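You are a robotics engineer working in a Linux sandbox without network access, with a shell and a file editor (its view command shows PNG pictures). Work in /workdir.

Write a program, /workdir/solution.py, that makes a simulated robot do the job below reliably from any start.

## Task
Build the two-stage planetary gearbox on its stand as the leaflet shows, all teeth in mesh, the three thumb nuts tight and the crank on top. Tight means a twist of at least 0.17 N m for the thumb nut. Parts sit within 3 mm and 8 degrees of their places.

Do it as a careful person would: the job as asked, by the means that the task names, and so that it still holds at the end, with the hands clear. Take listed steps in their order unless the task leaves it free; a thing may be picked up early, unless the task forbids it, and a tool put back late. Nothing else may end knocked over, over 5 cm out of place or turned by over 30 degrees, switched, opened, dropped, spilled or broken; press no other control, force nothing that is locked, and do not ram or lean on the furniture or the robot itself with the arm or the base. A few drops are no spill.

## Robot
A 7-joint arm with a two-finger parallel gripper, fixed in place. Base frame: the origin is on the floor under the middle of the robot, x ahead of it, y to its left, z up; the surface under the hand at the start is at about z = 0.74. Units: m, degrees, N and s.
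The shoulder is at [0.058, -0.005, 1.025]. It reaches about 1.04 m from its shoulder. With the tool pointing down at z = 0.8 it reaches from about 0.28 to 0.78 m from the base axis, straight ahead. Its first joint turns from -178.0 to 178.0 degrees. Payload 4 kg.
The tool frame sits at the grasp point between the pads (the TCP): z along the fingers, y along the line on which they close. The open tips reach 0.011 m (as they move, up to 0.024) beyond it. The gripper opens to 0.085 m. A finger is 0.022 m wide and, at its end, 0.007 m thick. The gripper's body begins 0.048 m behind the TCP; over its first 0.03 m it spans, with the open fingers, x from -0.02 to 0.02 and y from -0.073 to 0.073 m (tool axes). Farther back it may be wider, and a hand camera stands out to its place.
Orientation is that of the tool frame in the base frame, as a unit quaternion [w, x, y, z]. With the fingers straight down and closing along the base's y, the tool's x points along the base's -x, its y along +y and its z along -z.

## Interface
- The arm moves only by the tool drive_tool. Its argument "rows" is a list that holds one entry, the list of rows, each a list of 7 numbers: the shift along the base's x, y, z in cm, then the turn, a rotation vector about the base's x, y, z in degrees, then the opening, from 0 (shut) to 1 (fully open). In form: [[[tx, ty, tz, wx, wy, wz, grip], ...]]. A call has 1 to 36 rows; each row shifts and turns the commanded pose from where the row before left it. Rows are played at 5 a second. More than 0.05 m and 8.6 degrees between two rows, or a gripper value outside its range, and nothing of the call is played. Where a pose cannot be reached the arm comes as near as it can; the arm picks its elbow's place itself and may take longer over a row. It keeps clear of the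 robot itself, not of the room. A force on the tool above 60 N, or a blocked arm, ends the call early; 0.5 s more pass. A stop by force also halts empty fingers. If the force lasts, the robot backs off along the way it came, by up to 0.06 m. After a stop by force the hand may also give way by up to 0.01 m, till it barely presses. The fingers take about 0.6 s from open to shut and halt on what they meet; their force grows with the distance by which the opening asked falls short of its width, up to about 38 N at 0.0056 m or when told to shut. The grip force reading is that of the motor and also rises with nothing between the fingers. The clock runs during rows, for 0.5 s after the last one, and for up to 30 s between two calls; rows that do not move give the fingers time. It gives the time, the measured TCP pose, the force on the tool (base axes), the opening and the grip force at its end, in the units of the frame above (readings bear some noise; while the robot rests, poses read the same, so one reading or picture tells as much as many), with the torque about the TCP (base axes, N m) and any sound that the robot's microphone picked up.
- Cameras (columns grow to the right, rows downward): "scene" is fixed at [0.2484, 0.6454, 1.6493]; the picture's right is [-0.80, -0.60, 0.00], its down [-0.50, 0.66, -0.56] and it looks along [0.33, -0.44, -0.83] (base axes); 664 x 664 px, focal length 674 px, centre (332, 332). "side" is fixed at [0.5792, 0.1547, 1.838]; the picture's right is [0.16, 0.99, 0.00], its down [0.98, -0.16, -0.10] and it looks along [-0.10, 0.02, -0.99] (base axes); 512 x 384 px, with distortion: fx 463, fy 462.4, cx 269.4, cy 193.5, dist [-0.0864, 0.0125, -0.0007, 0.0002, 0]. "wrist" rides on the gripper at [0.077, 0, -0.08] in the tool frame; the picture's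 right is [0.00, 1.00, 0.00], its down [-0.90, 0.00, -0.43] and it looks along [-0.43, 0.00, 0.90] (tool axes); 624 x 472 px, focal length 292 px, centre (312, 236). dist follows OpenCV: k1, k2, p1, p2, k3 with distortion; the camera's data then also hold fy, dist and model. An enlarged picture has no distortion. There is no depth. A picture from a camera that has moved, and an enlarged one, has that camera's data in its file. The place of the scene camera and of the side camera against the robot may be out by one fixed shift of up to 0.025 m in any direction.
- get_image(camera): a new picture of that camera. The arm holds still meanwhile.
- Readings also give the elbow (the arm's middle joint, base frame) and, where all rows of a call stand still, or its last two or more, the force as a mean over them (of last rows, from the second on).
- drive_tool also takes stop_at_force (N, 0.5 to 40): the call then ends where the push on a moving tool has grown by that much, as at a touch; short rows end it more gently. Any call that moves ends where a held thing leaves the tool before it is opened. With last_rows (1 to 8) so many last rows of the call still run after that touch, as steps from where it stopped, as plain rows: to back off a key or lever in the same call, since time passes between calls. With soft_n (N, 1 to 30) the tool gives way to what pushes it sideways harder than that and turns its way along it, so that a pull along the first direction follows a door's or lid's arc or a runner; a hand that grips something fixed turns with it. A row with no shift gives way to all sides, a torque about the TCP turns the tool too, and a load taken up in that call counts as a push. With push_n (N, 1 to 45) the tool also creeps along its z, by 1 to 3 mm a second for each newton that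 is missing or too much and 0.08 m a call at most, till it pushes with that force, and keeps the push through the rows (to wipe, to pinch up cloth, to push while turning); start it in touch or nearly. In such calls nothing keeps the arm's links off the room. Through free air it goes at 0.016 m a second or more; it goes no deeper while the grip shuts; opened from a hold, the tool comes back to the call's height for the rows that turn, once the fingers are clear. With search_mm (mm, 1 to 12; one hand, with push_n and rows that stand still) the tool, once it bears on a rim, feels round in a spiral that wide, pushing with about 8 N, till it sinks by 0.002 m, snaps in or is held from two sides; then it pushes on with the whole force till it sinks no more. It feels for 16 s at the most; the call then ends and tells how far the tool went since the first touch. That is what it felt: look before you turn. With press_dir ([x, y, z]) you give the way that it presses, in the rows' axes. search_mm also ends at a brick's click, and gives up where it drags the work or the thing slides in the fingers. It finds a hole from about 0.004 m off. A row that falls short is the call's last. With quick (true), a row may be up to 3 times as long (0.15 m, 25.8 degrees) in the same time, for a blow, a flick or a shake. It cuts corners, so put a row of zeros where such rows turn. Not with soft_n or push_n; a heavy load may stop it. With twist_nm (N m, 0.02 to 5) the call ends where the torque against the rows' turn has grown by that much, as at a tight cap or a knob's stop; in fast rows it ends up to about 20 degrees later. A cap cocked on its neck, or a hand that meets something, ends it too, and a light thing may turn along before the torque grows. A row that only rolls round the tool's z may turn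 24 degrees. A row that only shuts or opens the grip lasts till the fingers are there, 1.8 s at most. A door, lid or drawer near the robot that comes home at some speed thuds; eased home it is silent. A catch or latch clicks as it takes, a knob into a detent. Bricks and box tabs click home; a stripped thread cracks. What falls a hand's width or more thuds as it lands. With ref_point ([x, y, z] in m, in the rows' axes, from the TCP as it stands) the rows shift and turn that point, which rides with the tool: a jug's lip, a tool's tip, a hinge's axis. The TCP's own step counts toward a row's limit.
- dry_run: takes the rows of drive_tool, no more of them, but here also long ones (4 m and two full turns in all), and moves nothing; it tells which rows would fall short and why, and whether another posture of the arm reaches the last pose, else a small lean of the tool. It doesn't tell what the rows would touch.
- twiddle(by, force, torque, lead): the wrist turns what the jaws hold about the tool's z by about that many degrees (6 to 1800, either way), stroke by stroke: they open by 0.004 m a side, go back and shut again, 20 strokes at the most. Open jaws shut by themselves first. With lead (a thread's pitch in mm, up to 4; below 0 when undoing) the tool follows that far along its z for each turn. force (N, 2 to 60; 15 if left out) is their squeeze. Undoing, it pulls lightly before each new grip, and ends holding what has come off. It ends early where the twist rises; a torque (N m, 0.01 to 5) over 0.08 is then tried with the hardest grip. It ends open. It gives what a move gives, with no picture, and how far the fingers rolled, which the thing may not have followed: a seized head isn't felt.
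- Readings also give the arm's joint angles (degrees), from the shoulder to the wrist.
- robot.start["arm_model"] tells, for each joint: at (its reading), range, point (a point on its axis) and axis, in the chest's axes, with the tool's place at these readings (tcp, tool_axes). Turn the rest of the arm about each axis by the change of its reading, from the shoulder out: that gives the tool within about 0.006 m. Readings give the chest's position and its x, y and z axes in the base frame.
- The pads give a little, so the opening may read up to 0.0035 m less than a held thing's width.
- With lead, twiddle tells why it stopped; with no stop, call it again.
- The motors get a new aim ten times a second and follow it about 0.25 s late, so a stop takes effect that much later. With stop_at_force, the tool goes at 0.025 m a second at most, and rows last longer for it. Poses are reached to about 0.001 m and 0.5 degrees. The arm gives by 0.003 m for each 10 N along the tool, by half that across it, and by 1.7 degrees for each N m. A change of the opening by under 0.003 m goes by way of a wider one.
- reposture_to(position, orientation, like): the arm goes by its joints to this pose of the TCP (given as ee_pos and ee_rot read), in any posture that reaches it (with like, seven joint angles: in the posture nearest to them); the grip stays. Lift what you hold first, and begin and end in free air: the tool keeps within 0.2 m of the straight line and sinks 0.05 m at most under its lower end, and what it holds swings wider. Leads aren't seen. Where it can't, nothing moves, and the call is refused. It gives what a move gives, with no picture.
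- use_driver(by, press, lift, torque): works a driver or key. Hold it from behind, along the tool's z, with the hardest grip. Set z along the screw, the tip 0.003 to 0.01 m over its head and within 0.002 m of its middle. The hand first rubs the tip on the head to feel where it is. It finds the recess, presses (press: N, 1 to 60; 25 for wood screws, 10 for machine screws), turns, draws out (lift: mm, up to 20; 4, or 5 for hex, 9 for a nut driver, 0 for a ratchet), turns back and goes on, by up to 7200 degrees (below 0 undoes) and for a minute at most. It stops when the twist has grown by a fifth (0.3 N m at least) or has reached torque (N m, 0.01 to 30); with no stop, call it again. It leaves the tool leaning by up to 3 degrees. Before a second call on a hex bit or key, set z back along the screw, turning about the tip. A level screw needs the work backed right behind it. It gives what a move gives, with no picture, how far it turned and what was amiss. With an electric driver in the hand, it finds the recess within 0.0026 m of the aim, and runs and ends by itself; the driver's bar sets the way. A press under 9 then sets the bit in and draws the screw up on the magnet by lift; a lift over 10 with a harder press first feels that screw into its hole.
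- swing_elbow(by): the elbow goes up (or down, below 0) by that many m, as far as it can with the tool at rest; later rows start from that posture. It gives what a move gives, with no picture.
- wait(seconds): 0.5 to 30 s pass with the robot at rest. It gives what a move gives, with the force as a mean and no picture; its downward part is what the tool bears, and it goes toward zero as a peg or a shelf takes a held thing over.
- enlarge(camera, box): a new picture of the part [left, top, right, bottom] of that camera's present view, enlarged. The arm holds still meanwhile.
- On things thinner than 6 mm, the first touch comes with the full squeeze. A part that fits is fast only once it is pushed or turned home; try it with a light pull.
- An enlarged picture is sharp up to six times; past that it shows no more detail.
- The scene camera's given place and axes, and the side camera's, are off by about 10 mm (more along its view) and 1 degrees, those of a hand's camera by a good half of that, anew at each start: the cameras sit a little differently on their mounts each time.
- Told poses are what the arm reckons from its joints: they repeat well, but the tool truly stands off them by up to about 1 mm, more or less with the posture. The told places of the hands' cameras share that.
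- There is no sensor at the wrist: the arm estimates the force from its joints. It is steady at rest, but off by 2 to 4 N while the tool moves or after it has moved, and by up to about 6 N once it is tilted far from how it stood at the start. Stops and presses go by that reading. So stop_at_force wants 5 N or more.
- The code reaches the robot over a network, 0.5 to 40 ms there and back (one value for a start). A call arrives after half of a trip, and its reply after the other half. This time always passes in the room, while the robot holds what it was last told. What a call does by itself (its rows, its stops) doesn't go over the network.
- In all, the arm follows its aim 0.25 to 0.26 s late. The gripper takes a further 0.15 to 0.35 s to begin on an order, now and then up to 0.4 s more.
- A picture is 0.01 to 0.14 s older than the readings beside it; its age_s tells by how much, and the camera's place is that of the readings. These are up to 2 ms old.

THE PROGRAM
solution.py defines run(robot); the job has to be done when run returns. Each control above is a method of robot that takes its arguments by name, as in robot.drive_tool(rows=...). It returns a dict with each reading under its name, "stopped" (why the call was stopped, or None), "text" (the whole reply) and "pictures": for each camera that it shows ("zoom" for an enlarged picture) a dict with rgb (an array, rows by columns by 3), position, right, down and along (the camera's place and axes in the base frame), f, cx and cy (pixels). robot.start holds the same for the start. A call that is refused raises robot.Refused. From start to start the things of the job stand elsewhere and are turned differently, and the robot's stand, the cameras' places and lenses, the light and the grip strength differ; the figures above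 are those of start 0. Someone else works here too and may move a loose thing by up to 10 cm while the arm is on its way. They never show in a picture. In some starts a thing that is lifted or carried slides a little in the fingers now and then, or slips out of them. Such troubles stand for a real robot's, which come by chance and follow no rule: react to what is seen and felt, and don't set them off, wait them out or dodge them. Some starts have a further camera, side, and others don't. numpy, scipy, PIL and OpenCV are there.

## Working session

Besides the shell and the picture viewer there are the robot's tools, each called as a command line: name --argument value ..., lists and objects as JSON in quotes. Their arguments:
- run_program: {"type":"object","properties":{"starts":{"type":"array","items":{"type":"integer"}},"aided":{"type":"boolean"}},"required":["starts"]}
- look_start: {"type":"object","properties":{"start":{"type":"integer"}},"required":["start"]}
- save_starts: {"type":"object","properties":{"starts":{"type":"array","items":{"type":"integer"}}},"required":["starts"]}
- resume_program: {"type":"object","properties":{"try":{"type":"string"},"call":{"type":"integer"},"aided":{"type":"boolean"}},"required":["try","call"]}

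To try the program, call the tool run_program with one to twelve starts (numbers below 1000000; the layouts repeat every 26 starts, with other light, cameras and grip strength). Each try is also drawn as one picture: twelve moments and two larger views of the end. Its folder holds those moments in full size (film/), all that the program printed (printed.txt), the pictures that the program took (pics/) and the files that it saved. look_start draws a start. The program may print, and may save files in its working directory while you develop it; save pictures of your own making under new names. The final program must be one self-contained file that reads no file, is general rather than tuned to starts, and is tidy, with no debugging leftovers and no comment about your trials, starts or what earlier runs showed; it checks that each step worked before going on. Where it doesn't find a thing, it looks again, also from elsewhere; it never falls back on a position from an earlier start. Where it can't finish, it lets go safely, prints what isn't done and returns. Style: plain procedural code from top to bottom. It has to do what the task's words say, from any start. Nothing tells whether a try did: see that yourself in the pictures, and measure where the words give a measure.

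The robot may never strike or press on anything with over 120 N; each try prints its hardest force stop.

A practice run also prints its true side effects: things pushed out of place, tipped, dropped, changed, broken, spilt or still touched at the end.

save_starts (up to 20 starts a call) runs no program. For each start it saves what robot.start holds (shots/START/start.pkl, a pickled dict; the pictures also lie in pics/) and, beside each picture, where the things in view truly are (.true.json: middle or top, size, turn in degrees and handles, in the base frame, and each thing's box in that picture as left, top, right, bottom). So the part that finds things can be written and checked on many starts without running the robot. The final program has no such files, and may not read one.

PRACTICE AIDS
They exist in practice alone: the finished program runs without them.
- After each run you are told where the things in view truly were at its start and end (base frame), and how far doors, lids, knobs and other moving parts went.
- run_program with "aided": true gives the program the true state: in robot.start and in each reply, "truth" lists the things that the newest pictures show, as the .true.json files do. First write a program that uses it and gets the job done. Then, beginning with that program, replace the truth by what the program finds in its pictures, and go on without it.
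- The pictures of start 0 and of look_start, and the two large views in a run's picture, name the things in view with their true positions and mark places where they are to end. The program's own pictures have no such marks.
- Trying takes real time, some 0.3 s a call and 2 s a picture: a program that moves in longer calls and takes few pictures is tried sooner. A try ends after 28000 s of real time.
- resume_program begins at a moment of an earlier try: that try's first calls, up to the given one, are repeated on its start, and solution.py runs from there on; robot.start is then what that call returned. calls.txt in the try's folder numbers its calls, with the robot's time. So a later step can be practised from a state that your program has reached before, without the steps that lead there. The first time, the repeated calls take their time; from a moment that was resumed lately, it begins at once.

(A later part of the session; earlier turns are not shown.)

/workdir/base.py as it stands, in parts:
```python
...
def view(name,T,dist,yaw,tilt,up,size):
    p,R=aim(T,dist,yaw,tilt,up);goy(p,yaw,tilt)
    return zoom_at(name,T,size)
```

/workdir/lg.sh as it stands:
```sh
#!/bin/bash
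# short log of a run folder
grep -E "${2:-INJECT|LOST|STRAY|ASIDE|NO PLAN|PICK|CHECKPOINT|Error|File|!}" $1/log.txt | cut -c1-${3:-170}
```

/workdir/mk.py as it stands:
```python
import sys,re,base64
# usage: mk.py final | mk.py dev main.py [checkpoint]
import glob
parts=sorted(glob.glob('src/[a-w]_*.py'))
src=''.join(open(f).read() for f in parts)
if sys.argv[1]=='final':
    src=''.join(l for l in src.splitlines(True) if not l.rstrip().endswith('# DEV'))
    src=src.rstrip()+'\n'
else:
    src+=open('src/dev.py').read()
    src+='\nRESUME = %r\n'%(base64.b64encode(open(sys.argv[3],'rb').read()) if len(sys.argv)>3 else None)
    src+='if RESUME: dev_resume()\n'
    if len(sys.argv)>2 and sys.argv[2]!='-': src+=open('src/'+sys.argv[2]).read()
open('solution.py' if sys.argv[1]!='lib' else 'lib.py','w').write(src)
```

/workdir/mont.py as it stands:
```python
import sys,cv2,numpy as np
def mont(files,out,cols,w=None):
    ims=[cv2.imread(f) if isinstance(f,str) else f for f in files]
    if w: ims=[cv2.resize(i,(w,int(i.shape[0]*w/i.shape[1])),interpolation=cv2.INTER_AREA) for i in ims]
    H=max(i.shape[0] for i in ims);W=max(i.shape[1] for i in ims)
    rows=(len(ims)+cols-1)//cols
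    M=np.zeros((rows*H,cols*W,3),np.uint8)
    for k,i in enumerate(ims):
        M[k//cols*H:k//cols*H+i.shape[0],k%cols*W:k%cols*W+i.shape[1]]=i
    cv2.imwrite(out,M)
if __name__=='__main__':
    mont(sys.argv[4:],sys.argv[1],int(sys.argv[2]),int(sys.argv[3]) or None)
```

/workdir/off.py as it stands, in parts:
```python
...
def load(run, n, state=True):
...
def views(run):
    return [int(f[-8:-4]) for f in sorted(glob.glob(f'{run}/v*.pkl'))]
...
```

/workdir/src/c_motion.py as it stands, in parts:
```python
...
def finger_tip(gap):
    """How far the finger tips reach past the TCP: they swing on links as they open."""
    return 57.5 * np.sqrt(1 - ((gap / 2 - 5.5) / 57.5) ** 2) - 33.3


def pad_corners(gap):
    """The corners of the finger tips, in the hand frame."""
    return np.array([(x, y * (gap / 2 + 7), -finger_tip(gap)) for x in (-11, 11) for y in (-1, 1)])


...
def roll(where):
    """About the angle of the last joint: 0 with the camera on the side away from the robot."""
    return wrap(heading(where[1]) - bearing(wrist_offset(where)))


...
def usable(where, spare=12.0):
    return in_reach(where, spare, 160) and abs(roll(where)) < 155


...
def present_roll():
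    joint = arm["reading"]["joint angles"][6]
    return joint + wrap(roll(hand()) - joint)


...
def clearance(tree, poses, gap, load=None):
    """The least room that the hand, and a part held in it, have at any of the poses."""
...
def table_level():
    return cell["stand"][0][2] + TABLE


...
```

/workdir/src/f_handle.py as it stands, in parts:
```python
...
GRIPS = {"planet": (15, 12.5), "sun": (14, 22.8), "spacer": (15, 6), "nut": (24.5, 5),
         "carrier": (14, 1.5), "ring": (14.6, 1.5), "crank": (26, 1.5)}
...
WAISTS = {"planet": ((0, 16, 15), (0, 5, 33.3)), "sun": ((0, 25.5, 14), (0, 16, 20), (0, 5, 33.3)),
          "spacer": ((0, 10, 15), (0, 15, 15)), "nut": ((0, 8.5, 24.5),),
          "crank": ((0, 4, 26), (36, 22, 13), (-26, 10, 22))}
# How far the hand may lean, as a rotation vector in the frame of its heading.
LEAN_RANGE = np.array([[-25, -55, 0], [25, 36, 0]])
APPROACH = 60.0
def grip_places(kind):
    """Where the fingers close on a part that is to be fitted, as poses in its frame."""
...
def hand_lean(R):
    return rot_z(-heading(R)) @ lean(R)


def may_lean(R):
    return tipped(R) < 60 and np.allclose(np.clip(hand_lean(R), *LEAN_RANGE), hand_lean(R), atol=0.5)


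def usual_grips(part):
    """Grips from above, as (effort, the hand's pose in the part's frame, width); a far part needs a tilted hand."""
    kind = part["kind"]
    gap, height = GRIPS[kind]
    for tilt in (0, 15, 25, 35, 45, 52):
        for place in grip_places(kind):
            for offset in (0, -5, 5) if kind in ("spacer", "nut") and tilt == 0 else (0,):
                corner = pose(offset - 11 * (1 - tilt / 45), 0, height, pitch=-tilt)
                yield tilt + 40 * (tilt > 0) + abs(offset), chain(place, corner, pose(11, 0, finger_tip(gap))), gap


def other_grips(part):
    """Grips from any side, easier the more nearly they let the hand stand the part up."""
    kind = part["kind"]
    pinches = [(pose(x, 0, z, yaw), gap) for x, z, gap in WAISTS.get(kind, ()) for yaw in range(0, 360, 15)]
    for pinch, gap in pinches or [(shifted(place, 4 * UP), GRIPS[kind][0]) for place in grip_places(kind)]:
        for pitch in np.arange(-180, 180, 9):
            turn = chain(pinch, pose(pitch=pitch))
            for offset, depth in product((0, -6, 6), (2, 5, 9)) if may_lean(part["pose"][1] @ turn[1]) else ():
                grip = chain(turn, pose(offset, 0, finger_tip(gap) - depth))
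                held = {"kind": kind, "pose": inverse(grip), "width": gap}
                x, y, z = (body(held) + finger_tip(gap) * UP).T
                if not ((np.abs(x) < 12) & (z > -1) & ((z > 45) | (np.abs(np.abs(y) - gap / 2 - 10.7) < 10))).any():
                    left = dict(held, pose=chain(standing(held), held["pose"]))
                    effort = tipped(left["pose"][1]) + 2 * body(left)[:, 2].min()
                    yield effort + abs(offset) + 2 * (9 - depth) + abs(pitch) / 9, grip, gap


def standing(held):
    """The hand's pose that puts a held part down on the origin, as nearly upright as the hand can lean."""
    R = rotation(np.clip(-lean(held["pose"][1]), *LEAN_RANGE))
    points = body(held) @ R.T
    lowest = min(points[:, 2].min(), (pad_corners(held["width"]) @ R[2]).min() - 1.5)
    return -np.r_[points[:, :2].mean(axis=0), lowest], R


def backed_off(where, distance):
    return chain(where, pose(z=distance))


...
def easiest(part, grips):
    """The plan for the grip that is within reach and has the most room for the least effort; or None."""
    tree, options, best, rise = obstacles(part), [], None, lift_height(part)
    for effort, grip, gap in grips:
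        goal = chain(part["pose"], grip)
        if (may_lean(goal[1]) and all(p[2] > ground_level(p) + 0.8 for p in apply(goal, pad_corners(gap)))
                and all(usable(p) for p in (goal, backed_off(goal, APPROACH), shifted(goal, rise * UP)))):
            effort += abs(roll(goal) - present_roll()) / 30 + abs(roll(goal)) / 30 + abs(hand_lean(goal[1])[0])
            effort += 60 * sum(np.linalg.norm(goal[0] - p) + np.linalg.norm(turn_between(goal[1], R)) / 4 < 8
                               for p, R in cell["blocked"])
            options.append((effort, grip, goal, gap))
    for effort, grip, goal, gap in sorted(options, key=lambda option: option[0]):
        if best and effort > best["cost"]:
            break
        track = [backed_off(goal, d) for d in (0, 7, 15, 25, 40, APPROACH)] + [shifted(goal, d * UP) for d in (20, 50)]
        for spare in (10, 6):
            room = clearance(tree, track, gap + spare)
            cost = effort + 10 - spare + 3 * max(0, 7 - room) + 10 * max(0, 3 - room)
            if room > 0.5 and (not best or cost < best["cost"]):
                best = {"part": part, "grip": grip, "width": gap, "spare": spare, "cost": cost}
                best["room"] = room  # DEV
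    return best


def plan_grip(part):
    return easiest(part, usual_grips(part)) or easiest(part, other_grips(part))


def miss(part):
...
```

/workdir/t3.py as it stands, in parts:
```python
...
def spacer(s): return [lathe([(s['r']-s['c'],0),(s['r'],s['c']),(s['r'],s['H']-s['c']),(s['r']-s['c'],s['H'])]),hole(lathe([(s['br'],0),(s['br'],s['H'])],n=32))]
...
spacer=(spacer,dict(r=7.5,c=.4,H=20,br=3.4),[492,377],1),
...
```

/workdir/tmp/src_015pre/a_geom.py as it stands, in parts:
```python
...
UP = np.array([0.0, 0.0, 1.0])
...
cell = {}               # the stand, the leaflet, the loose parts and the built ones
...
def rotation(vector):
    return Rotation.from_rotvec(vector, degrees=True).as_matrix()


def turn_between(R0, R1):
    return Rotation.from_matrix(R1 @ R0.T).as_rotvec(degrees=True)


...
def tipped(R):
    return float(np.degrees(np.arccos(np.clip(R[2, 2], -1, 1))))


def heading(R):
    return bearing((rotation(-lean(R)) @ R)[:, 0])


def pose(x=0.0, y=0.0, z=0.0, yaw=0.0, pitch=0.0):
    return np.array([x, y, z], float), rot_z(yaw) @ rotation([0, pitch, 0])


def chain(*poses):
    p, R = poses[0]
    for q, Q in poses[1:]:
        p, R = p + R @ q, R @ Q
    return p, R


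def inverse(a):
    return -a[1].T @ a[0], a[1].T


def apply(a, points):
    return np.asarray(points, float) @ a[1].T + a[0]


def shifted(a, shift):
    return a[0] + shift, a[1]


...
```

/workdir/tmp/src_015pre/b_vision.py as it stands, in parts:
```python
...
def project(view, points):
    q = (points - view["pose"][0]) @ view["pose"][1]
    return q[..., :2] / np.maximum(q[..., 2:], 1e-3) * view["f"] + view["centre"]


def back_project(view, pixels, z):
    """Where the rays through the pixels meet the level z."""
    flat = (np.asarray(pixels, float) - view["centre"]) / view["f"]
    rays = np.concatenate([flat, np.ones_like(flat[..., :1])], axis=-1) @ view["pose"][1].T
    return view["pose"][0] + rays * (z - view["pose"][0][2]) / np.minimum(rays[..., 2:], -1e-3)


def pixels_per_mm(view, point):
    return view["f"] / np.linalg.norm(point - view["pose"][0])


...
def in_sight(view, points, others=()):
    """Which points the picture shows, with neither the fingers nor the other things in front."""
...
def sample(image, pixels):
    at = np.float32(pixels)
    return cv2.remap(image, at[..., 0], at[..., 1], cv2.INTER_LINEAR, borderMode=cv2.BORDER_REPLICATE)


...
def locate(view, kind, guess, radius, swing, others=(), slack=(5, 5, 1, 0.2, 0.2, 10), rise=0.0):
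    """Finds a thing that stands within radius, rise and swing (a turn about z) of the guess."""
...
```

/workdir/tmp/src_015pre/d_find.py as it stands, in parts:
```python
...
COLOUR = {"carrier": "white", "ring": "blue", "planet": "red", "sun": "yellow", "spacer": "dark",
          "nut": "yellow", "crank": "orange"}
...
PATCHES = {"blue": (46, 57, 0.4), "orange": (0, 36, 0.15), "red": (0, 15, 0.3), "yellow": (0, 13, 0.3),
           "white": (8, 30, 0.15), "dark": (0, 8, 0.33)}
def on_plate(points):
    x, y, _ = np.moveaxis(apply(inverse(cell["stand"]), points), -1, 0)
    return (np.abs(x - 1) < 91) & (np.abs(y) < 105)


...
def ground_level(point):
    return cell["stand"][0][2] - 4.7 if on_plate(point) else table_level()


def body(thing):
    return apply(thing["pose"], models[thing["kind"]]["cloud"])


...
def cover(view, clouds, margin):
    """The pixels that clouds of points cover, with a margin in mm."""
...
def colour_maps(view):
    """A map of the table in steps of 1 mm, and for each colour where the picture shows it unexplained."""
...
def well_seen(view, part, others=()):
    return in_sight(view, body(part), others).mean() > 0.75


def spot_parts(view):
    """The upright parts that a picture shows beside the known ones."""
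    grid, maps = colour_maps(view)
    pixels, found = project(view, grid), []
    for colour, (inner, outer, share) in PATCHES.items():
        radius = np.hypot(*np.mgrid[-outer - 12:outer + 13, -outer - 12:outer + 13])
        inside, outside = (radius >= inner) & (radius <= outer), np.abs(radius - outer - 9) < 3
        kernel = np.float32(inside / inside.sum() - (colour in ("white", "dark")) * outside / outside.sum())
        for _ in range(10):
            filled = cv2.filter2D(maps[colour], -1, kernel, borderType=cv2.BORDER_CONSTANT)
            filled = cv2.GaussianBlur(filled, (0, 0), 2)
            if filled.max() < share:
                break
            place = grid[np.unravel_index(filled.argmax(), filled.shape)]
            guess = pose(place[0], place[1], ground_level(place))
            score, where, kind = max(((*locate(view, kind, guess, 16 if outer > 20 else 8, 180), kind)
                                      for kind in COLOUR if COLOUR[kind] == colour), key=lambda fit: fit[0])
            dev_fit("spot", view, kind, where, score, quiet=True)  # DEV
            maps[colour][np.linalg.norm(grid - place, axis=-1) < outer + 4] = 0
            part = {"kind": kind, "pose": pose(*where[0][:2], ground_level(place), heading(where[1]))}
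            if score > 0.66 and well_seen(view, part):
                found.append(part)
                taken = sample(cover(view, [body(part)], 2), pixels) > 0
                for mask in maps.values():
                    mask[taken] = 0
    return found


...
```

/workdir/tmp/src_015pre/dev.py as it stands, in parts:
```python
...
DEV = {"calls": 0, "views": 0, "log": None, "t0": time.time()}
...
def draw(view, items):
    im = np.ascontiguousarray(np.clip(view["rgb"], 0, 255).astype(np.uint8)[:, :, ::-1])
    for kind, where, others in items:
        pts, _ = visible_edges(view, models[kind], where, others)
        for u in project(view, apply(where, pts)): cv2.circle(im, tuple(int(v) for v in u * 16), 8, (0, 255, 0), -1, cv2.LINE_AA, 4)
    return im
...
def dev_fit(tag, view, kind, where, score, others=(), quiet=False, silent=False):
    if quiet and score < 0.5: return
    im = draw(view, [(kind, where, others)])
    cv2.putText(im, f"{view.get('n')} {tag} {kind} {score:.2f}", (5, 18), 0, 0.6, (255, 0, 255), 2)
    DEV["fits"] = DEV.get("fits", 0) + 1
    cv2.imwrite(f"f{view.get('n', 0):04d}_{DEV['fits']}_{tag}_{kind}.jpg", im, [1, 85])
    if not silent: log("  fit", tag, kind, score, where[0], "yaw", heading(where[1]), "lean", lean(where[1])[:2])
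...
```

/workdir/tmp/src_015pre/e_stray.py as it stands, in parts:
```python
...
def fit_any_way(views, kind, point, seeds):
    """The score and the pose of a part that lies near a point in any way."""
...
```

```bash
cd /workdir; python3 mk.py lib; for s in 53 55 63; do echo == $s; ./lg.sh runs/014_start$s "GONE|NO PLAN|STRAY|fit spot (nut|sun|spacer|carrier)|survey|LOST|INJECT" 150 | awk '{print}' | grep -v "fit spot.* 0\.[56][0-9]* \[" | tail -45 | cut -c1-120; done | head -130
```

```text
== 53
[231 446.8] STRAY carrier 0.31 [-0.14 -0.13 38.75] tipped 3.03
[241 472.4] STRAY carrier 0.18 [94.34  8.55 16.03] tipped 94.97
[249 496.6] STRAY carrier 0.36 [80.16 29.82 43.02] tipped 51.79
[257 516.4] STRAY carrier 0.32 [-0.12  0.09 27.81] tipped 2.93
[267 546.7] STRAY carrier 0.29 [  -3.88 -191.41   10.2 ] tipped 144.02
[275 569.4] STRAY carrier 0.13 [  61.56 -120.01   -5.61] tipped 65.1
[285 592.0] STRAY carrier 0.36 [ 116.67 -540.55    0.  ] tipped 89.8
[295 619.2] STRAY carrier 0.43 [ 243.8  -224.96   53.19] tipped 68.98
[305 643.3] STRAY carrier 0.28 [-263.18 -169.78   56.73] tipped 83.43
[313 662.5] STRAY carrier 0.21 [-267.57 -359.31   18.43] tipped 109.21
[323 689.8] STRAY carrier 0.2 [-312.32 -135.67   70.29] tipped 115.39
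[331 711.4] STRAY carrier 0.23 [-219.12 -188.45  -22.82] tipped 0.27
[341 745.8] STRAY carrier 0.47 [-229.9   -26.3    80.02] tipped 81.43
[348 764.4] STRAY carrier 0.23 [-261.84  338.47   12.14] tipped 95.67
[358 789.0] STRAY carrier 0.16 [-273.97  301.67   10.13] tipped 120.79
[366 810.1] STRAY carrier 0.23 [-284.94  322.74   50.89] tipped 131.44
[376 829.1] STRAY carrier 0.2 [183.11 539.31   4.26] tipped 99.92
[385 847.5] STRAY carrier 0.27 [199.17 159.92  37.19] tipped 99.35
[395 878.5] STRAY carrier 0.31 [-24.73  11.6   78.02] tipped 133.46
[403 902.9] STRAY carrier 0.36 [-30.81  16.12  68.79] tipped 93.46
[413 927.6] STRAY carrier 0.44 [270.11 282.35  15.18] tipped 90.11
[423 949.6] STRAY carrier 0.12 [162.02 505.6   -0.07] tipped 177.61
[431 972.3] STRAY carrier 0.27 [-13.74 550.18  52.45] tipped 145.59
[440 1000.1] STRAY carrier 0.2 [-246.69  109.16   49.38] tipped 72.37
[448 1020.6] STRAY carrier 0.33 [-11.99  23.65  68.32] tipped 110.2
[458 1049.2] STRAY carrier 0.18 [-248.95   11.96   11.25] tipped 87.65
[466 1074.6] STRAY carrier 0.42 [-268.68  -35.01   58.63] tipped 98.21
[476 1098.9] STRAY carrier 0.13 [77.51 21.88 24.15] tipped 153.39
[486 1128.5] STRAY carrier 0.23 [-211.13 -184.07    4.03] tipped 88.0
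[494 1152.4] STRAY carrier 0.37 [-235.4  -154.17   65.11] tipped 91.23
[504 1172.0] STRAY carrier 0.19 [ 112.4  -529.93    1.44] tipped 91.69
[512 1196.0] STRAY carrier 0.22 [-239.25 -366.59   20.24] tipped 72.24
[522 1215.8] STRAY carrier 0.27 [ 245.59 -385.6     2.59] tipped 170.53
[532 1237.0] STRAY carrier 0.3 [ 246.77 -389.51    1.18] tipped 176.02
[542 1263.4] STRAY carrier 0.13 [  49.83 -109.92    2.69] tipped 105.44
[550 1285.6] STRAY carrier 0.23 [  -3.36 -193.47    3.2 ] tipped 178.26
[560 1314.3] STRAY carrier 0.48 [-285.32 -502.47   66.69] tipped 69.1
[568 1332.5] STRAY carrier 0.24 [-248.62 -521.55   58.94] tipped 113.65
[578 1363.3] STRAY carrier 0.23 [-217.2  -173.95   15.87] tipped 105.69
[586 1383.1] STRAY carrier 0.25 [-304.05 -110.6    60.06] tipped 69.17
[595 1409.5] STRAY carrier 0.4 [-264.6    29.63   49.34] tipped 104.23
[604 1437.5] STRAY carrier 0.22 [-294.19  334.15    1.77] tipped 67.95
[611 1457.6] STRAY carrier 0.22 [-321.1   288.61   19.63] tipped 79.75
[622 1483.0] STRAY carrier 0.21 [-17.95 501.22  78.28] tipped 90.11
[630 1499.6] STRAY carrier 0.32 [272.4  285.92  12.18] tipped 76.32
== 55
[240 479.7]   fit spot spacer 0.95 [446.2   -8.49 739.76] yaw 4.08 lean [0.03 0.01]
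[248 494.9] STRAY spacer 0.8 [-117.02   20.51  -22.67] tipped 0.19
[254 511.7] INJECT spacer rows [-39.81 223.27  48.87]
[255 515.5] LOST spacer 0.0 [-40.25 223.75  48.37]
[257 517.3]   fit spot spacer 0.98 [522.84 195.48 739.83] yaw -4.69 lean [0.01 0.03]
[265 533.6] STRAY spacer 0.73 [-40.41 224.85 -22.99] tipped 0.48
[271 548.8] INJECT spacer rows [ 92.43 226.64  45.  ]
[272 552.3] LOST spacer 0.0 [ 93.03 227.28  44.97]
[274 554.1]   fit spot spacer 0.98 [656.02 198.25 739.9 ] yaw 2.64 lean [0.02 0.03]
[282 572.1] STRAY spacer 0.77 [ 93.06 227.66 -23.12] tipped 0.39
[322 642.6] INJECT spacer radius [-37.94  66.98  86.25]
[323 646.6] LOST spacer 0.0 [-36.96  68.66  85.96]
[325 648.2]   fit spot spacer 0.87 [480.07  91.72 739.91] yaw -1.68 lean [-0.   -0.01]
[333 665.9] STRAY spacer 0.68 [-83.75 121.37 -22.8 ] tipped 0.63
[338 678.0] INJECT spacer radius [-83.67 121.72 -16.83]
[358 709.2] INJECT spacer radius [ -30.96 -125.81   55.42]
[359 713.0] LOST spacer 0.0 [ -31.31 -125.31   55.68]
[361 714.7]   fit spot spacer 0.95 [ 530.91 -154.38  740.07] yaw -0.38 lean [0.   0.03]
[369 728.4] STRAY spacer 0.78 [ -32.68 -125.12  -22.98] tipped 0.31
[392 767.1] INJECT carrier radius [-27.63  25.14  95.29]
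[393 771.2] LOST carrier 0.0 [-26.52  30.44  95.25]
[395 772.8]   fit spot carrier 0.83 [445.95  -1.06 740.15] yaw -53.43 lean [-0.02  0.01]
[403 790.5] STRAY carrier 0.92 [-117.47   28.51  -22.7 ] tipped 0.3
[443 865.4] INJECT planet rows [ 32.89 227.81  53.24]
[444 869.3] LOST planet 0.0 [ 32.79 227.81  52.5 ]
[454 888.4] STRAY planet 0.86 [ 84.61 191.78  -3.73] tipped 134.89
[478 945.5] STRAY planet 0.79 [ 59.07 209.01 -22.97] tipped 0.27
[531 1041.0] INJECT planet rows [ 75.59 314.51  22.12]
[532 1044.9] LOST planet 0.0 [ 75.37 314.87  21.82]
[542 1062.0] STRAY planet 0.8 [ 74.62 314.55 -23.28] tipped 0.14
[548 1083.9] LOST planet 0.0 [ 75.18 314.87  37.73]
[558 1101.2] STRAY planet 0.8 [ 78.01 320.8  -23.21] tipped 0.12
[581 1149.9] INJECT sun radius [  4.64 -14.33  92.85]
[582 1155.1] LOST sun 0.0 [  6.21 -13.9   93.28]
[592 1172.4] STRAY sun 0.81 [  2.13 -36.49  63.94] tipped 107.18
[624 1250.2] STRAY sun 0.74 [   3.22 -176.49  -22.96] tipped 0.23
[670 1351.8]   fit spot spacer 0.71 [341.51 -37.25 739.94] yaw 1.19 lean [-0.01 -0.  ]
[676 1364.5]   fit spot spacer 0.77 [ 652.14 -125.89  758.28] yaw 6.8 lean [-0. -0.]
[676 1364.5]   fit spot spacer 0.77 [ 652.14 -125.89  758.28] yaw 6.8 lean [-0. -0.]
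[676 1364.5]   fit spot spacer 0.77 [ 652.14 -125.89  758.28] yaw 6.8 lean [-0. -0.]
[676 1364.5]   fit spot spacer 0.77 [ 652.14 -125.89  758.28] yaw 6.8 lean [-0. -0.]
[676 1364.5]   fit spot spacer 0.77 [ 652.14 -125.89  758.28] yaw 6.8 lean [-0. -0.]
[676 1364.5]   fit spot spacer 0.77 [ 652.14 -125.89  758.28] yaw 6.8 lean [-0. -0.]
[676 1364.5]   fit spot spacer 0.77 [ 652.14 -125.89  758.28] yaw 6.8 lean [-0. -0.]
[680 1375.8]   fit spot spacer 0.78 [ 341.72 -221.48  739.87] yaw 1.33 lean [-0.02  0.01]
== 63
[22 38.1]   fit spot nut 0.91 [403.55 271.68 740.09] yaw 3.54 lean [0.01 0.01]
[22 38.1]   fit spot carrier 0.9 [477.52 -54.09 740.26] yaw -50.44 lean [-0.01  0.01]
[22 38.1]   fit spot spacer 0.95 [396.11  31.61 740.28] yaw 2.45 lean [-0.01  0.  ]
[24 43.8]   fit spot sun 0.87 [ 470.79 -131.11  740.12] yaw -33.45 lean [0.   0.01]
[26 47.7]   fit spot sun 0.8 [ 471.04 -130.51  740.12] yaw 26.83 lean [-0.02 -0.02]
[28 52.0]   fit spot nut 0.94 [398.21 334.67 740.07] yaw 5.12 lean [ 0.01 -0.01]
[28 52.0]   fit spot nut 0.87 [353.98 180.45 739.77] yaw -1.93 lean [0.01 0.01]
[30 57.1]   fit spot spacer 0.96 [315.05 376.57 740.34] yaw 1.75 lean [-0.01 -0.02]
[32 63.0]   fit spot sun 0.83 [470.3 674.3 740.1] yaw -30.19 lean [ 0.01 -0.03]
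[32 63.0]   fit spot carrier 1.0 [385.56 592.28 740.36] yaw -22.41 lean [-0.02  0.02]
[34 68.3]   fit spot spacer 0.98 [543.89 416.15 740.45] yaw 1.68 lean [0.03 0.06]
[36 72.1]   fit spot spacer 0.94 [543.63 416.44 740.3 ] yaw 2.46 lean [-0.05  0.02]
[52 105.8] survey {'carrier': 2, 'ring': 2, 'planet': 6, 'sun': 2, 'spacer': 4, 'nut': 3, 'crank': 1}
[52 105.8] CHECKPOINT survey real 203 cpu 47
[148 267.6] LOST sun 0.0 [ 4.2   2.34 81.59]
[158 287.7] STRAY sun 0.75 [0.35 0.2  8.27] tipped 0.06
[364 648.5] INJECT sun radius [-36.28 122.83  71.85]
[365 653.0] LOST sun 0.0 [-36.21 122.81  71.06]
[375 666.5] STRAY sun 0.81 [ 37.57 310.48  -3.6 ] tipped 119.25
[391 703.6]   fit spot nut 0.87 [506.34 505.64 740.22] yaw 2.75 lean [-0.01  0.03]
[411 745.6] STRAY sun 0.72 [ -5.62 235.43 -22.58] tipped 0.11
[417 765.8] INJECT sun radius [-0.08 35.08 86.9 ]
[418 770.7] LOST sun 0.0 [-0.47 34.4  86.27]
[420 772.3]   fit spot spacer 0.71 [557.21 250.76 758.54] yaw 2.52 lean [-0.01  0.03]
[428 788.5] STRAY sun 0.7 [-6.87 31.84 50.86] tipped 75.81
[444 836.3]   fit spot nut 0.8 [380.9  398.14 740.42] yaw 5.7 lean [-0.02 -0.01]
[446 843.8] GONE nut [506.34 505.64 740.35]
[478 914.3] STRAY sun 0.71 [-132.13  129.38  -23.75] tipped 0.15
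[495 952.5] NO PLAN nut 1
[497 965.2] GONE nut [380.9  398.14 740.35]
[505 981.4] STRAY nut 0.44 [ 34.17 -33.7   17.75] tipped 15.1
[515 1007.1] STRAY nut 0.32 [ 34.47 -32.72  17.01] tipped 15.94
[563 1122.4]   fit spot spacer 0.7 [773.82 617.34 740.57] yaw -3.1 lean [0.01 0.02]
```

```bash
cd /workdir; export OMP_NUM_THREADS=1 OPENBLAS_NUM_THREADS=1; cat > t8.py <<'E'
# all candidates of spot_parts with features
from off import *
import sys,time
out=[]
def spot2(view,run):
    grid, maps = colour_maps(view)
    pixels, found = project(view, grid), []
    scale=pixels_per_mm(view, back_project(view, [312, 236], table_level()))
    for colour, (inner, outer, share) in PATCHES.items():
        if colour not in ('yellow','dark','white'): continue
        radius = np.hypot(*np.mgrid[-outer - 12:outer + 13, -outer - 12:outer + 13])
        inside, outside = (radius >= inner) & (radius <= outer), np.abs(radius - outer - 9) < 3
        kernel = np.float32(inside / inside.sum() - (colour in ("white", "dark")) * outside / outside.sum())
        orig=maps[colour].copy()
        for _ in range(10):
            filled = cv2.filter2D(maps[colour], -1, kernel, borderType=cv2.BORDER_CONSTANT)
            filled = cv2.GaussianBlur(filled, (0, 0), 2)
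            if filled.max() < share: break
            place = grid[np.unravel_index(filled.argmax(), filled.shape)]
            maps[colour][np.linalg.norm(grid - place, axis=-1) < outer + 4] = 0
            if on_plate(place): continue
            guess = pose(place[0], place[1], ground_level(place))
            fits=[(*locate(view, kind, guess, 16 if outer > 20 else 8, 180), kind) for kind in COLOUR if COLOUR[kind] == colour]
            score,where,kind=max(fits,key=lambda f:f[0])
            if score>0.6:
                part = {"kind": kind, "pose": pose(*where[0][:2], ground_level(place), heading(where[1]))}
                inn=sample(cover(view,[body(part)],-0.5),pixels)>0; band=(sample(cover(view,[body(part)],4),pixels)>0)&~(sample(cover(view,[body(part)],0.5),pixels)>0)
                seen=in_sight(view, body(part)).mean()
                c=project(view,body(part).mean(axis=0)).astype(int); r=int(45*scale)
                im=cv2.copyMakeBorder(draw(view,[(kind,part['pose'],())]),r+300,r+300,r+300,r+300,0)[c[1]+300:c[1]+2*r+300,c[0]+300:c[0]+2*r+300]
                out.append(dict(run=run,n=view['n'],kind=kind,score=score,scores=[round(f[0],2) for f in fits],fill=orig[inn].mean(),leak=orig[band].mean(),seen=seen,at=apply(inverse(cell['stand']),where[0]),im=cv2.resize(im,(110,110)),share=filled.max()))
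                if score>0.66 and seen>0.75:
                    taken = sample(cover(view, [body(part)], 2), pixels) > 0
                    for mask in maps.values(): mask[taken] = 0
for run in sys.argv[2:]:
    for n in views(run):
        d=pickle.load(open(f'{run}/v{n:04d}.pkl','rb'))
        if 'grey' not in d['cell'] or not 330<d['pic']['f']<600: continue
        cam=np.array(d['pic']['position'])*1000
        if cam[2]-740<235: continue
        v=load(run,n); cell['loose']=[p for p in cell['loose'] if COLOUR[p['kind']] in('red','blue','orange')]
        spot2(v,run)
    print(run,len(out),flush=True)
pickle.dump(out,open(sys.argv[1],'wb'))
E
(timeout 560 python3 t8.py tmp/spotA.pkl runs/014_start53 runs/014_start55 runs/014_start59 > tmp/a.txt 2>&1 &) ; timeout 560 python3 t8.py tmp/spotB.pkl runs/014_start63 runs/014_start56 runs/014_start62 runs/014_start57 > tmp/b.txt 2>&1; sleep 5; cat tmp/a.txt tmp/b.txt
```

```text
runs/014_start53 52
runs/014_start55 135
runs/014_start59 231
runs/014_start63 129
runs/014_start56 193
runs/014_start62 222
runs/014_start57 247
```

```bash
cd /workdir; cat > tmp/m8.py <<'E'
import pickle,cv2,numpy as np,sys
O=pickle.load(open('tmp/spotA.pkl','rb'))+pickle.load(open('tmp/spotB.pkl','rb'))
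for kind in ('spacer','nut','carrier','sun'):
    o=sorted([x for x in O if x['kind']==kind],key=lambda x:x['score'])
    print(kind,len(o))
    ims=[]
    for x in o[:48]:
        im=np.vstack([x['im'],np.zeros((40,110,3),np.uint8)])
        cv2.putText(im,f"{x['run'][-2:]}/{x['n']} s{x['score']:.2f}",(1,121),0,0.38,(255,255,255),1)
        cv2.putText(im,f"f{x['fill']:.2f} l{x['leak']:.2f} v{x['seen']:.2f}",(1,133),0,0.35,(255,255,255),1)
        cv2.putText(im,f"{x['at'][0]:.0f},{x['at'][1]:.0f} {x['scores'] if len(x['scores'])>1 else ''}",(1,146),0,0.3,(255,255,255),1)
        ims.append(im)
    while len(ims)%12: ims.append(ims[0]*0)
    cv2.imwrite(f'tmp/sp_{kind}.png',np.vstack([np.hstack(ims[i:i+12]) for i in range(0,len(ims),12)]))
    if kind in('nut',):
        for x in o:
            if x['leak']>0.12 or x['scores'][0]>0.5: print(x['run'][-2:],x['n'],x['scores'],round(x['fill'],2),round(x['leak'],2),x['at'].round())
E
python3 tmp/m8.py
```

```text
spacer 90
nut 278
55 608 [0.69, 0.69] 0.99 0.36 [   4. -176.  -23.]
63 470 [0.56, 0.73] 0.1 0.05 [-137.  126.  -23.]
63 444 [0.77, 0.8] 0.99 0.36 [-131.  129.  -23.]
63 391 [0.71, 0.87] 0.98 0.45 [ -5. 235. -23.]
carrier 47
sun 63
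```

View /workdir/tmp/sp_spacer.png

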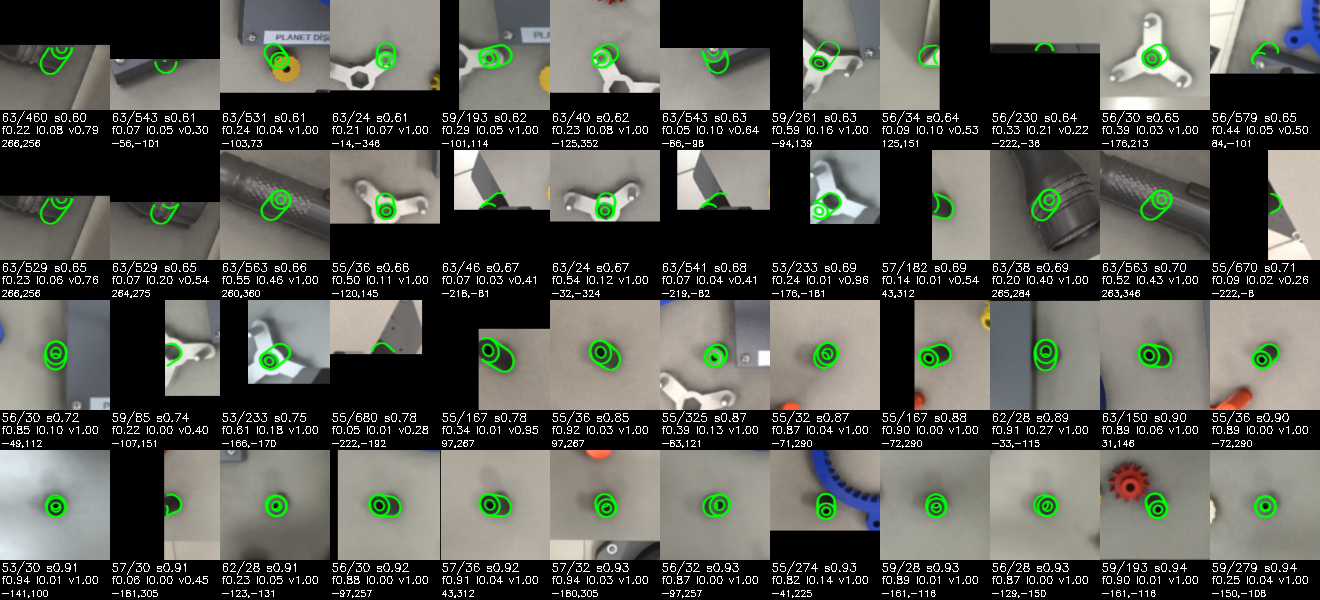

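View /workdir/tmp/sp_nut.png

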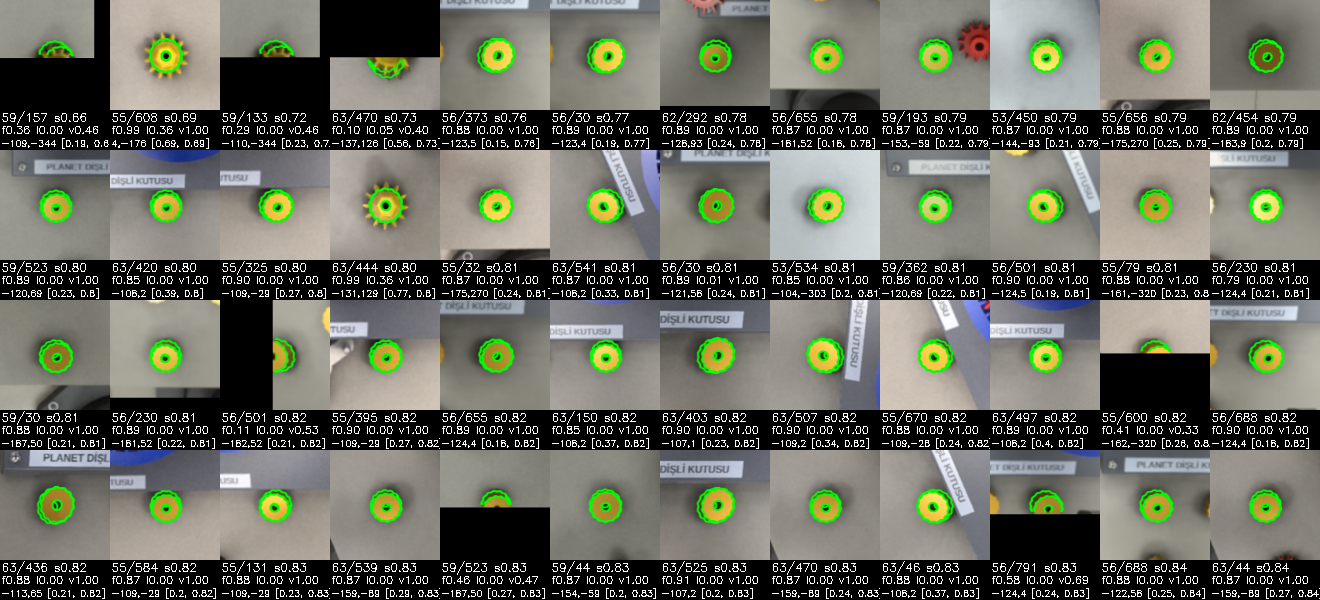

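```bash
cd /workdir; python3 - <<'E'
p='src/d_find.py'; s=open(p).read()
old=s[s.index('            guess = pose(place[0], place[1], ground_level(place))'):s.index('                found.append(part)')]
new='''            maps[colour][np.linalg.norm(grid - place, axis=-1) < outer + 4] = 0
            if on_plate(place):
                continue
            guess = pose(place[0], place[1], table_level())
            fits = [(*locate(view, kind, guess, 16 if outer > 20 else 8, 180), kind)
                    for kind in COLOUR if COLOUR[kind] == colour]
            # A sun's hub passes for a nut, and many a dark spot nearly passes for a spacer.
            score, where, kind = next((fit for fit in fits if fit[0] > 0.5), fits[0])
            dev_fit("spot", view, kind, where, score, quiet=True)  # DEV
            part = {"kind": kind, "pose": pose(*where[0][:2], table_level(), heading(where[1]))}
            if score > (0.82 if kind == "spacer" else 0.66) and well_seen(view, part):
'''
s=s.replace(old,new).replace('others).mean() > 0.75','others).mean() > 0.9')
open(p,'w').write(s)
E
python3 mk.py lib; export OMP_NUM_THREADS=1 OPENBLAS_NUM_THREADS=1; (timeout 570 python3 t6.py runs/012_start{6,7,8,9,10,12} > tmp/a.txt 2>&1 &); ls runs/014_start52/ex*; ls runs/014_start59/ex*; ./lg.sh runs/014_start52 "INJECT|LOST|STRAY|NO PLAN|PICK" | head -14; ./lg.sh runs/014_start59 "INJECT|LOST|STRAY|NO PLAN|PICK" | grep -B3 -A3 -m1 "NO PLAN"; python3 mont.py tmp/m.png 4 400 $(ls runs/014_start52/f*stray* | sed -n '1,4p') $(ls runs/014_start59/f*stray* | awk -F'/f' '{split($2,a,"_"); if (a[1]>=606 && a[1]<=614) print}')
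```

```text
runs/014_start52/ex0107.pkl
runs/014_start52/ex0117.pkl
runs/014_start52/ex0127.pkl
runs/014_start52/ex0137.pkl
runs/014_start52/ex0147.pkl
runs/014_start52/ex0157.pkl
runs/014_start52/ex0167.pkl
runs/014_start52/ex0177.pkl
runs/014_start52/ex0187.pkl
runs/014_start52/ex0197.pkl
runs/014_start59/ex0093.pkl
runs/014_start59/ex0117.pkl
runs/014_start59/ex0141.pkl
runs/014_start59/ex0165.pkl
runs/014_start59/ex0201.pkl
runs/014_start59/ex0219.pkl
runs/014_start59/ex0287.pkl
runs/014_start59/ex0352.pkl
runs/014_start59/ex0370.pkl
runs/014_start59/ex0499.pkl
runs/014_start59/ex0531.pkl
runs/014_start59/ex0550.pkl
runs/014_start59/ex0614.pkl
runs/014_start59/ex0624.pkl
runs/014_start59/ex0634.pkl
runs/014_start59/ex0644.pkl
runs/014_start59/ex0654.pkl
runs/014_start59/ex0664.pkl
runs/014_start59/ex0674.pkl
runs/014_start59/ex0684.pkl
runs/014_start59/ex0694.pkl
runs/014_start59/ex0704.pkl
[34 66.3] PICK carrier [-118.8  -210.77  -22.9 ] tipped 0 hand [0. 0.] width 14 room 30.85 cost 1.66
[50 97.6] PICK ring [  12.35 -215.01  -22.9 ] tipped 0 hand [0. 0.] width 14.6 room 22.1 cost 0.83
[68 127.1] PICK planet [ 110.58 -353.27  -22.9 ] tipped 0 hand [0. 0.] width 15 room 22.8 cost 0.77
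[87 158.5] PICK planet [ -45.13 -434.21  -22.9 ] tipped 0 hand [0. 0.] width 15 room 41.89 cost 1.3
[96 173.4] INJECT planet radius [-31.53 -42.54  84.15]
[97 179.0] LOST planet 0.0 [-31.69 -42.05  84.32]
[107 196.8] STRAY planet 0.89 [-14.72 -23.79  19.14] tipped 135.17
[107 196.8] NO PLAN planet 1
[117 230.2] STRAY planet 0.88 [-14.73 -23.83  19.27] tipped 135.11
[117 230.2] NO PLAN planet 1
[127 264.9] STRAY planet 0.75 [-14.59 -23.8   19.15] tipped 135.29
[127 264.9] NO PLAN planet 1
[137 300.6] STRAY planet 0.86 [-14.82 -23.76  18.87] tipped 135.2
[137 300.6] NO PLAN planet 1
[603 1154.0] INJECT nut radius [-31.36  19.38 125.72]
[604 1158.3] LOST nut 0.0 [-31.41  19.56 125.26]
[614 1176.1] STRAY nut 0.73 [-29.77  19.49  44.24] tipped 38.68
[614 1176.1] NO PLAN nut 1
[624 1215.5] STRAY nut 0.64 [-29.6   19.5   44.06] tipped 38.07
[624 1215.5] NO PLAN nut 1
[634 1254.2] STRAY nut 0.8 [-30.01  19.33  44.52] tipped 39.3
```

View /workdir/tmp/m.png

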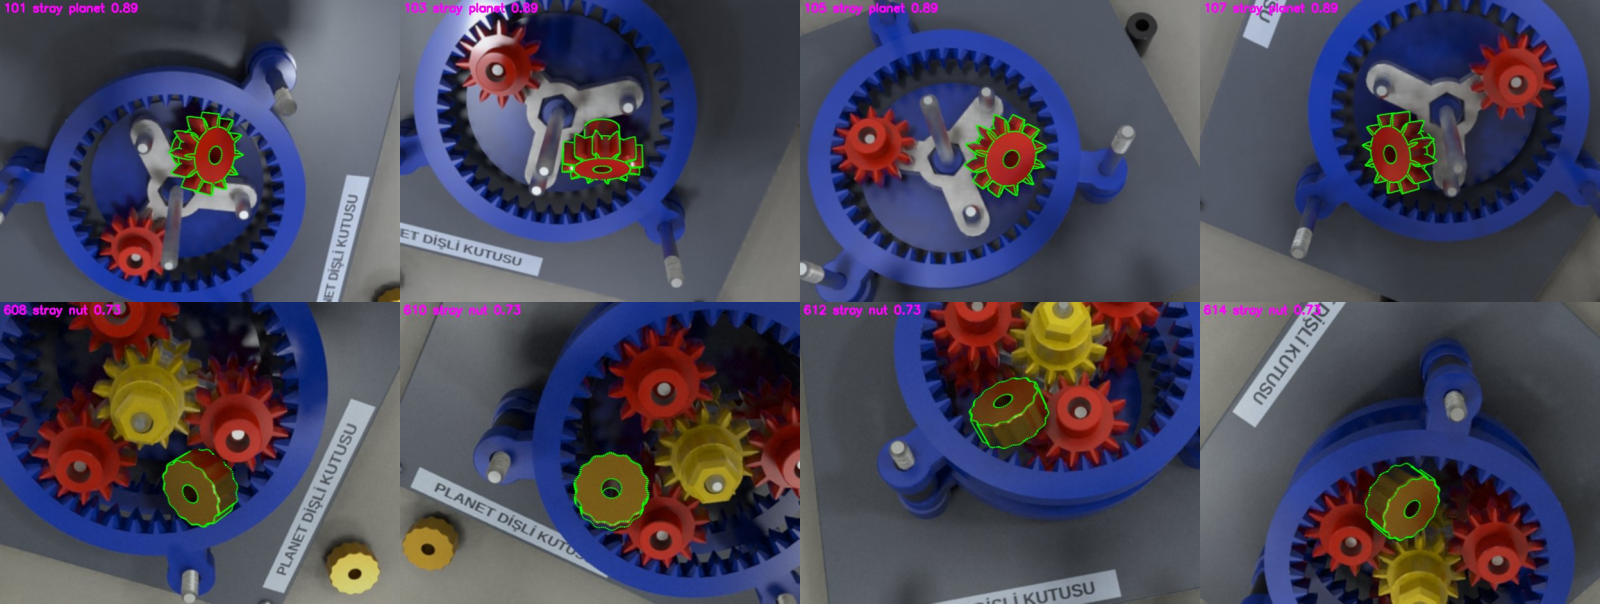

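```bash
cd /workdir; python3 - <<'E'
p='src/f_handle.py'; s=open(p).read()
s=s.replace('''# How far the hand may lean, as a rotation vector in the frame of its heading.
''','''# And radius, z and width of the places where it may be pinched by its flat faces, with their spacing in degrees.
FACES = {"planet": (13, 5, 10, 15), "sun": (14, 5, 10, 15), "spacer": (0, 10, 20, 360), "nut": (9.5, 8.5, 10, 15),
         "carrier": (20, 3.75, 7.5, 120), "ring": (52, 4.9, 9.8, 15), "crank": (21, 3.75, 7.5, 360)}
# How far the hand may lean, as a rotation vector in the frame of its heading.
''')
old=s[s.index('def may_lean(R):'):s.index('def usual_grips(part):')]
s=s.replace(old,'''def may_lean(R):
    return tipped(R) < 60 and LEAN_RANGE[0, 1] - 0.5 < hand_lean(R)[1] < LEAN_RANGE[1, 1] + 0.5


''')
old=s[s.index('def other_grips(part):'):s.index('def standing(held):')]
s=s.replace(old,'''def pinches(kind):
    """All places where a part may be pinched, as (pose with y across the part, width)."""
    waists = [(pose(x, 0, z, yaw), gap) for x, z, gap in WAISTS.get(kind, ()) for yaw in range(0, 360, 15)]
    radius, z, gap, spacing = FACES[kind]
    faces = [(chain(pose(yaw=a), (np.array([radius, 0, z]), rotation([turn, 0, 0]))), gap)
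             for a in range(0, 360, spacing) for turn in (-90, 90)]
    return faces + (waists or [(shifted(place, 4 * UP), GRIPS[kind][0]) for place in grip_places(kind)])


def other_grips(part):
    """Grips from any side, easier the more nearly they let the hand stand the part up."""
    kind = part["kind"]
    for (pinch, gap), pitch in product(pinches(kind), np.arange(-180, 180, 9)):
        turn = chain(pinch, pose(pitch=pitch))
        for offset, depth in product((0, -6, 6), (0, 2, 5, 9)) if may_lean(part["pose"][1] @ turn[1]) else ():
            grip = chain(turn, pose(offset, 0, finger_tip(gap) - depth))
            held = {"kind": kind, "pose": inverse(grip), "width": gap}
            x, y, z = (body(held) + finger_tip(gap) * UP).T
            if not ((np.abs(x) < 12) & (z > -1) & ((z > 45) | (np.abs(np.abs(y) - gap / 2 - 10.7) < 10))).any():
                left = dict(held, pose=chain(standing(held), held["pose"]))
                effort = tipped(left["pose"][1]) + 2 * body(left)[:, 2].min()
                yield effort + abs(offset) + 2 * (9 - depth) + 30 * (depth < 2) + abs(pitch) / 9, grip, gap


''')
old=s[s.index('    for effort, grip, gap in grips:'):s.index('def plan_grip(part):')]
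s=s.replace(old,'''    for effort, grip, gap in grips:
        goal = chain(part["pose"], grip)
        if may_lean(goal[1]):
            effort += abs(roll(goal) - present_roll()) / 30 + abs(roll(goal)) / 30 + abs(hand_lean(goal[1])[0])
            effort += 60 * sum(np.linalg.norm(goal[0] - p) + np.linalg.norm(turn_between(goal[1], R)) / 4 < 8
                               for p, R in cell["blocked"])
            options.append((effort, grip, goal, gap))
    for effort, grip, goal, gap in sorted(options, key=lambda option: option[0]):
        if best and effort > best["cost"]:
            break
        if (any(p[2] < ground_level(p) + 0.8 for p in apply(goal, pad_corners(gap)))
                or clearance(tree, [goal], gap + 4) < -1
                or not all(usable(p) for p in (goal, backed_off(goal, APPROACH), shifted(goal, rise * UP)))):
            continue
        track = [backed_off(goal, d) for d in (0, 7, 15, 25, 40, APPROACH)] + [shifted(goal, d * UP) for d in (20, 50)]
        for spare, risk in ((10, 0), (6, 4), (4, 20)):
            room = clearance(tree, track, gap + spare)
            cost = effort + risk + 3 * max(0, 7 - room) + 10 * max(0, 3 - room) + 80 * max(0, 0.5 - room)
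            if room > -1 and (not best or cost < best["cost"]):
                best = {"part": part, "grip": grip, "width": gap, "spare": spare, "cost": cost}
                best["room"] = room  # DEV
    return best


''')
open(p,'w').write(s)
E
python3 mk.py lib; export OMP_NUM_THREADS=1 OPENBLAS_NUM_THREADS=1; cat > t9.py <<'E'
from off import *
import sys,time
for a in sys.argv[1:]:
    run,n=a.split(':'); n=int(n); run='runs/'+run
    ex=pickle.load(open(f'{run}/ex{n:04d}.pkl','rb'))
    V=[load(run,k) for k in ex['views']]; cell.update(ex['cell'])
    score,where=fit_any_way(V,ex['kind'],ex['point'],ex['seeds'])
    part={'kind':ex['kind'],'pose':where}; cell['loose'].append(part)
    t=time.time(); plan=plan_grip(part)
    print(a,ex['kind'],round(score,2),round(tipped(where[1])),round(time.time()-t),'s',plan and ({k:round(float(plan[k]),1) for k in('width','spare','cost','room')},hand_lean(where[1]@plan['grip'][1]).round()))
    if plan:
        goal=chain(where,plan['grip']); ims=[]
        for v in V:
            im=draw(v,[]); g=plan['width']+plan['spare']
            for side in(-1,1):
                P=apply(goal,[(x,side*(g/2+y),-finger_tip(g)+z) for x in(-11,11) for y in(0,7) for z in(0,20)])
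                u=project(v,P).astype(int)
                for i in range(8):
                    for b in(1,2,4):
                        if not i&b: cv2.line(im,tuple(map(int,u[i])),tuple(map(int,u[i|b])),(0,255,0) if not (i&1 or b==1) else (255,255,0),1,cv2.LINE_AA)
            ims.append(cv2.resize(im,(400,302)))
        cv2.imwrite(f'tmp/plan_{run[-2:]}_{n}.png',np.hstack(ims))
E
python3 t9.py 014_start52:107 014_start59:614; python3 mont.py tmp/m.png 1 1600 tmp/plan_52_107.png tmp/plan_59_614.png; cat tmp/a.txt
```

```text
014_start52:107 planet 0.89 135 4 s ({'width': 33.3, 'spare': 6.0, 'cost': 203.0, 'room': 0.7}, array([-5.,  0.,  0.]))
014_start59:614 nut 0.73 39 4 s None[ WARN:0@0.015] global loadsave.cpp:275 findDecoder imread_('tmp/plan_59_614.png'): can't open/read file: check file path/integrity
Traceback (most recent call last):
  File "/workdir/mont.py", line 12, in <module>
    mont(sys.argv[4:],sys.argv[1],int(sys.argv[2]),int(sys.argv[3]) or None)
    ~~~~^^^^^^^^^^^^^^^^^^^^^^^^^^^^^^^^^^^^^^^^^^^^^^^^^^^^^^^^^^^^^^^^^^^^
  File "/workdir/mont.py", line 4, in mont
    if w: ims=[cv2.resize(i,(w,int(i.shape[0]*w/i.shape[1])),interpolation=cv2.INTER_AREA) for i in ims]
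                                   ^^^^^^^
AttributeError: 'NoneType' object has no attribute 'shape'
```

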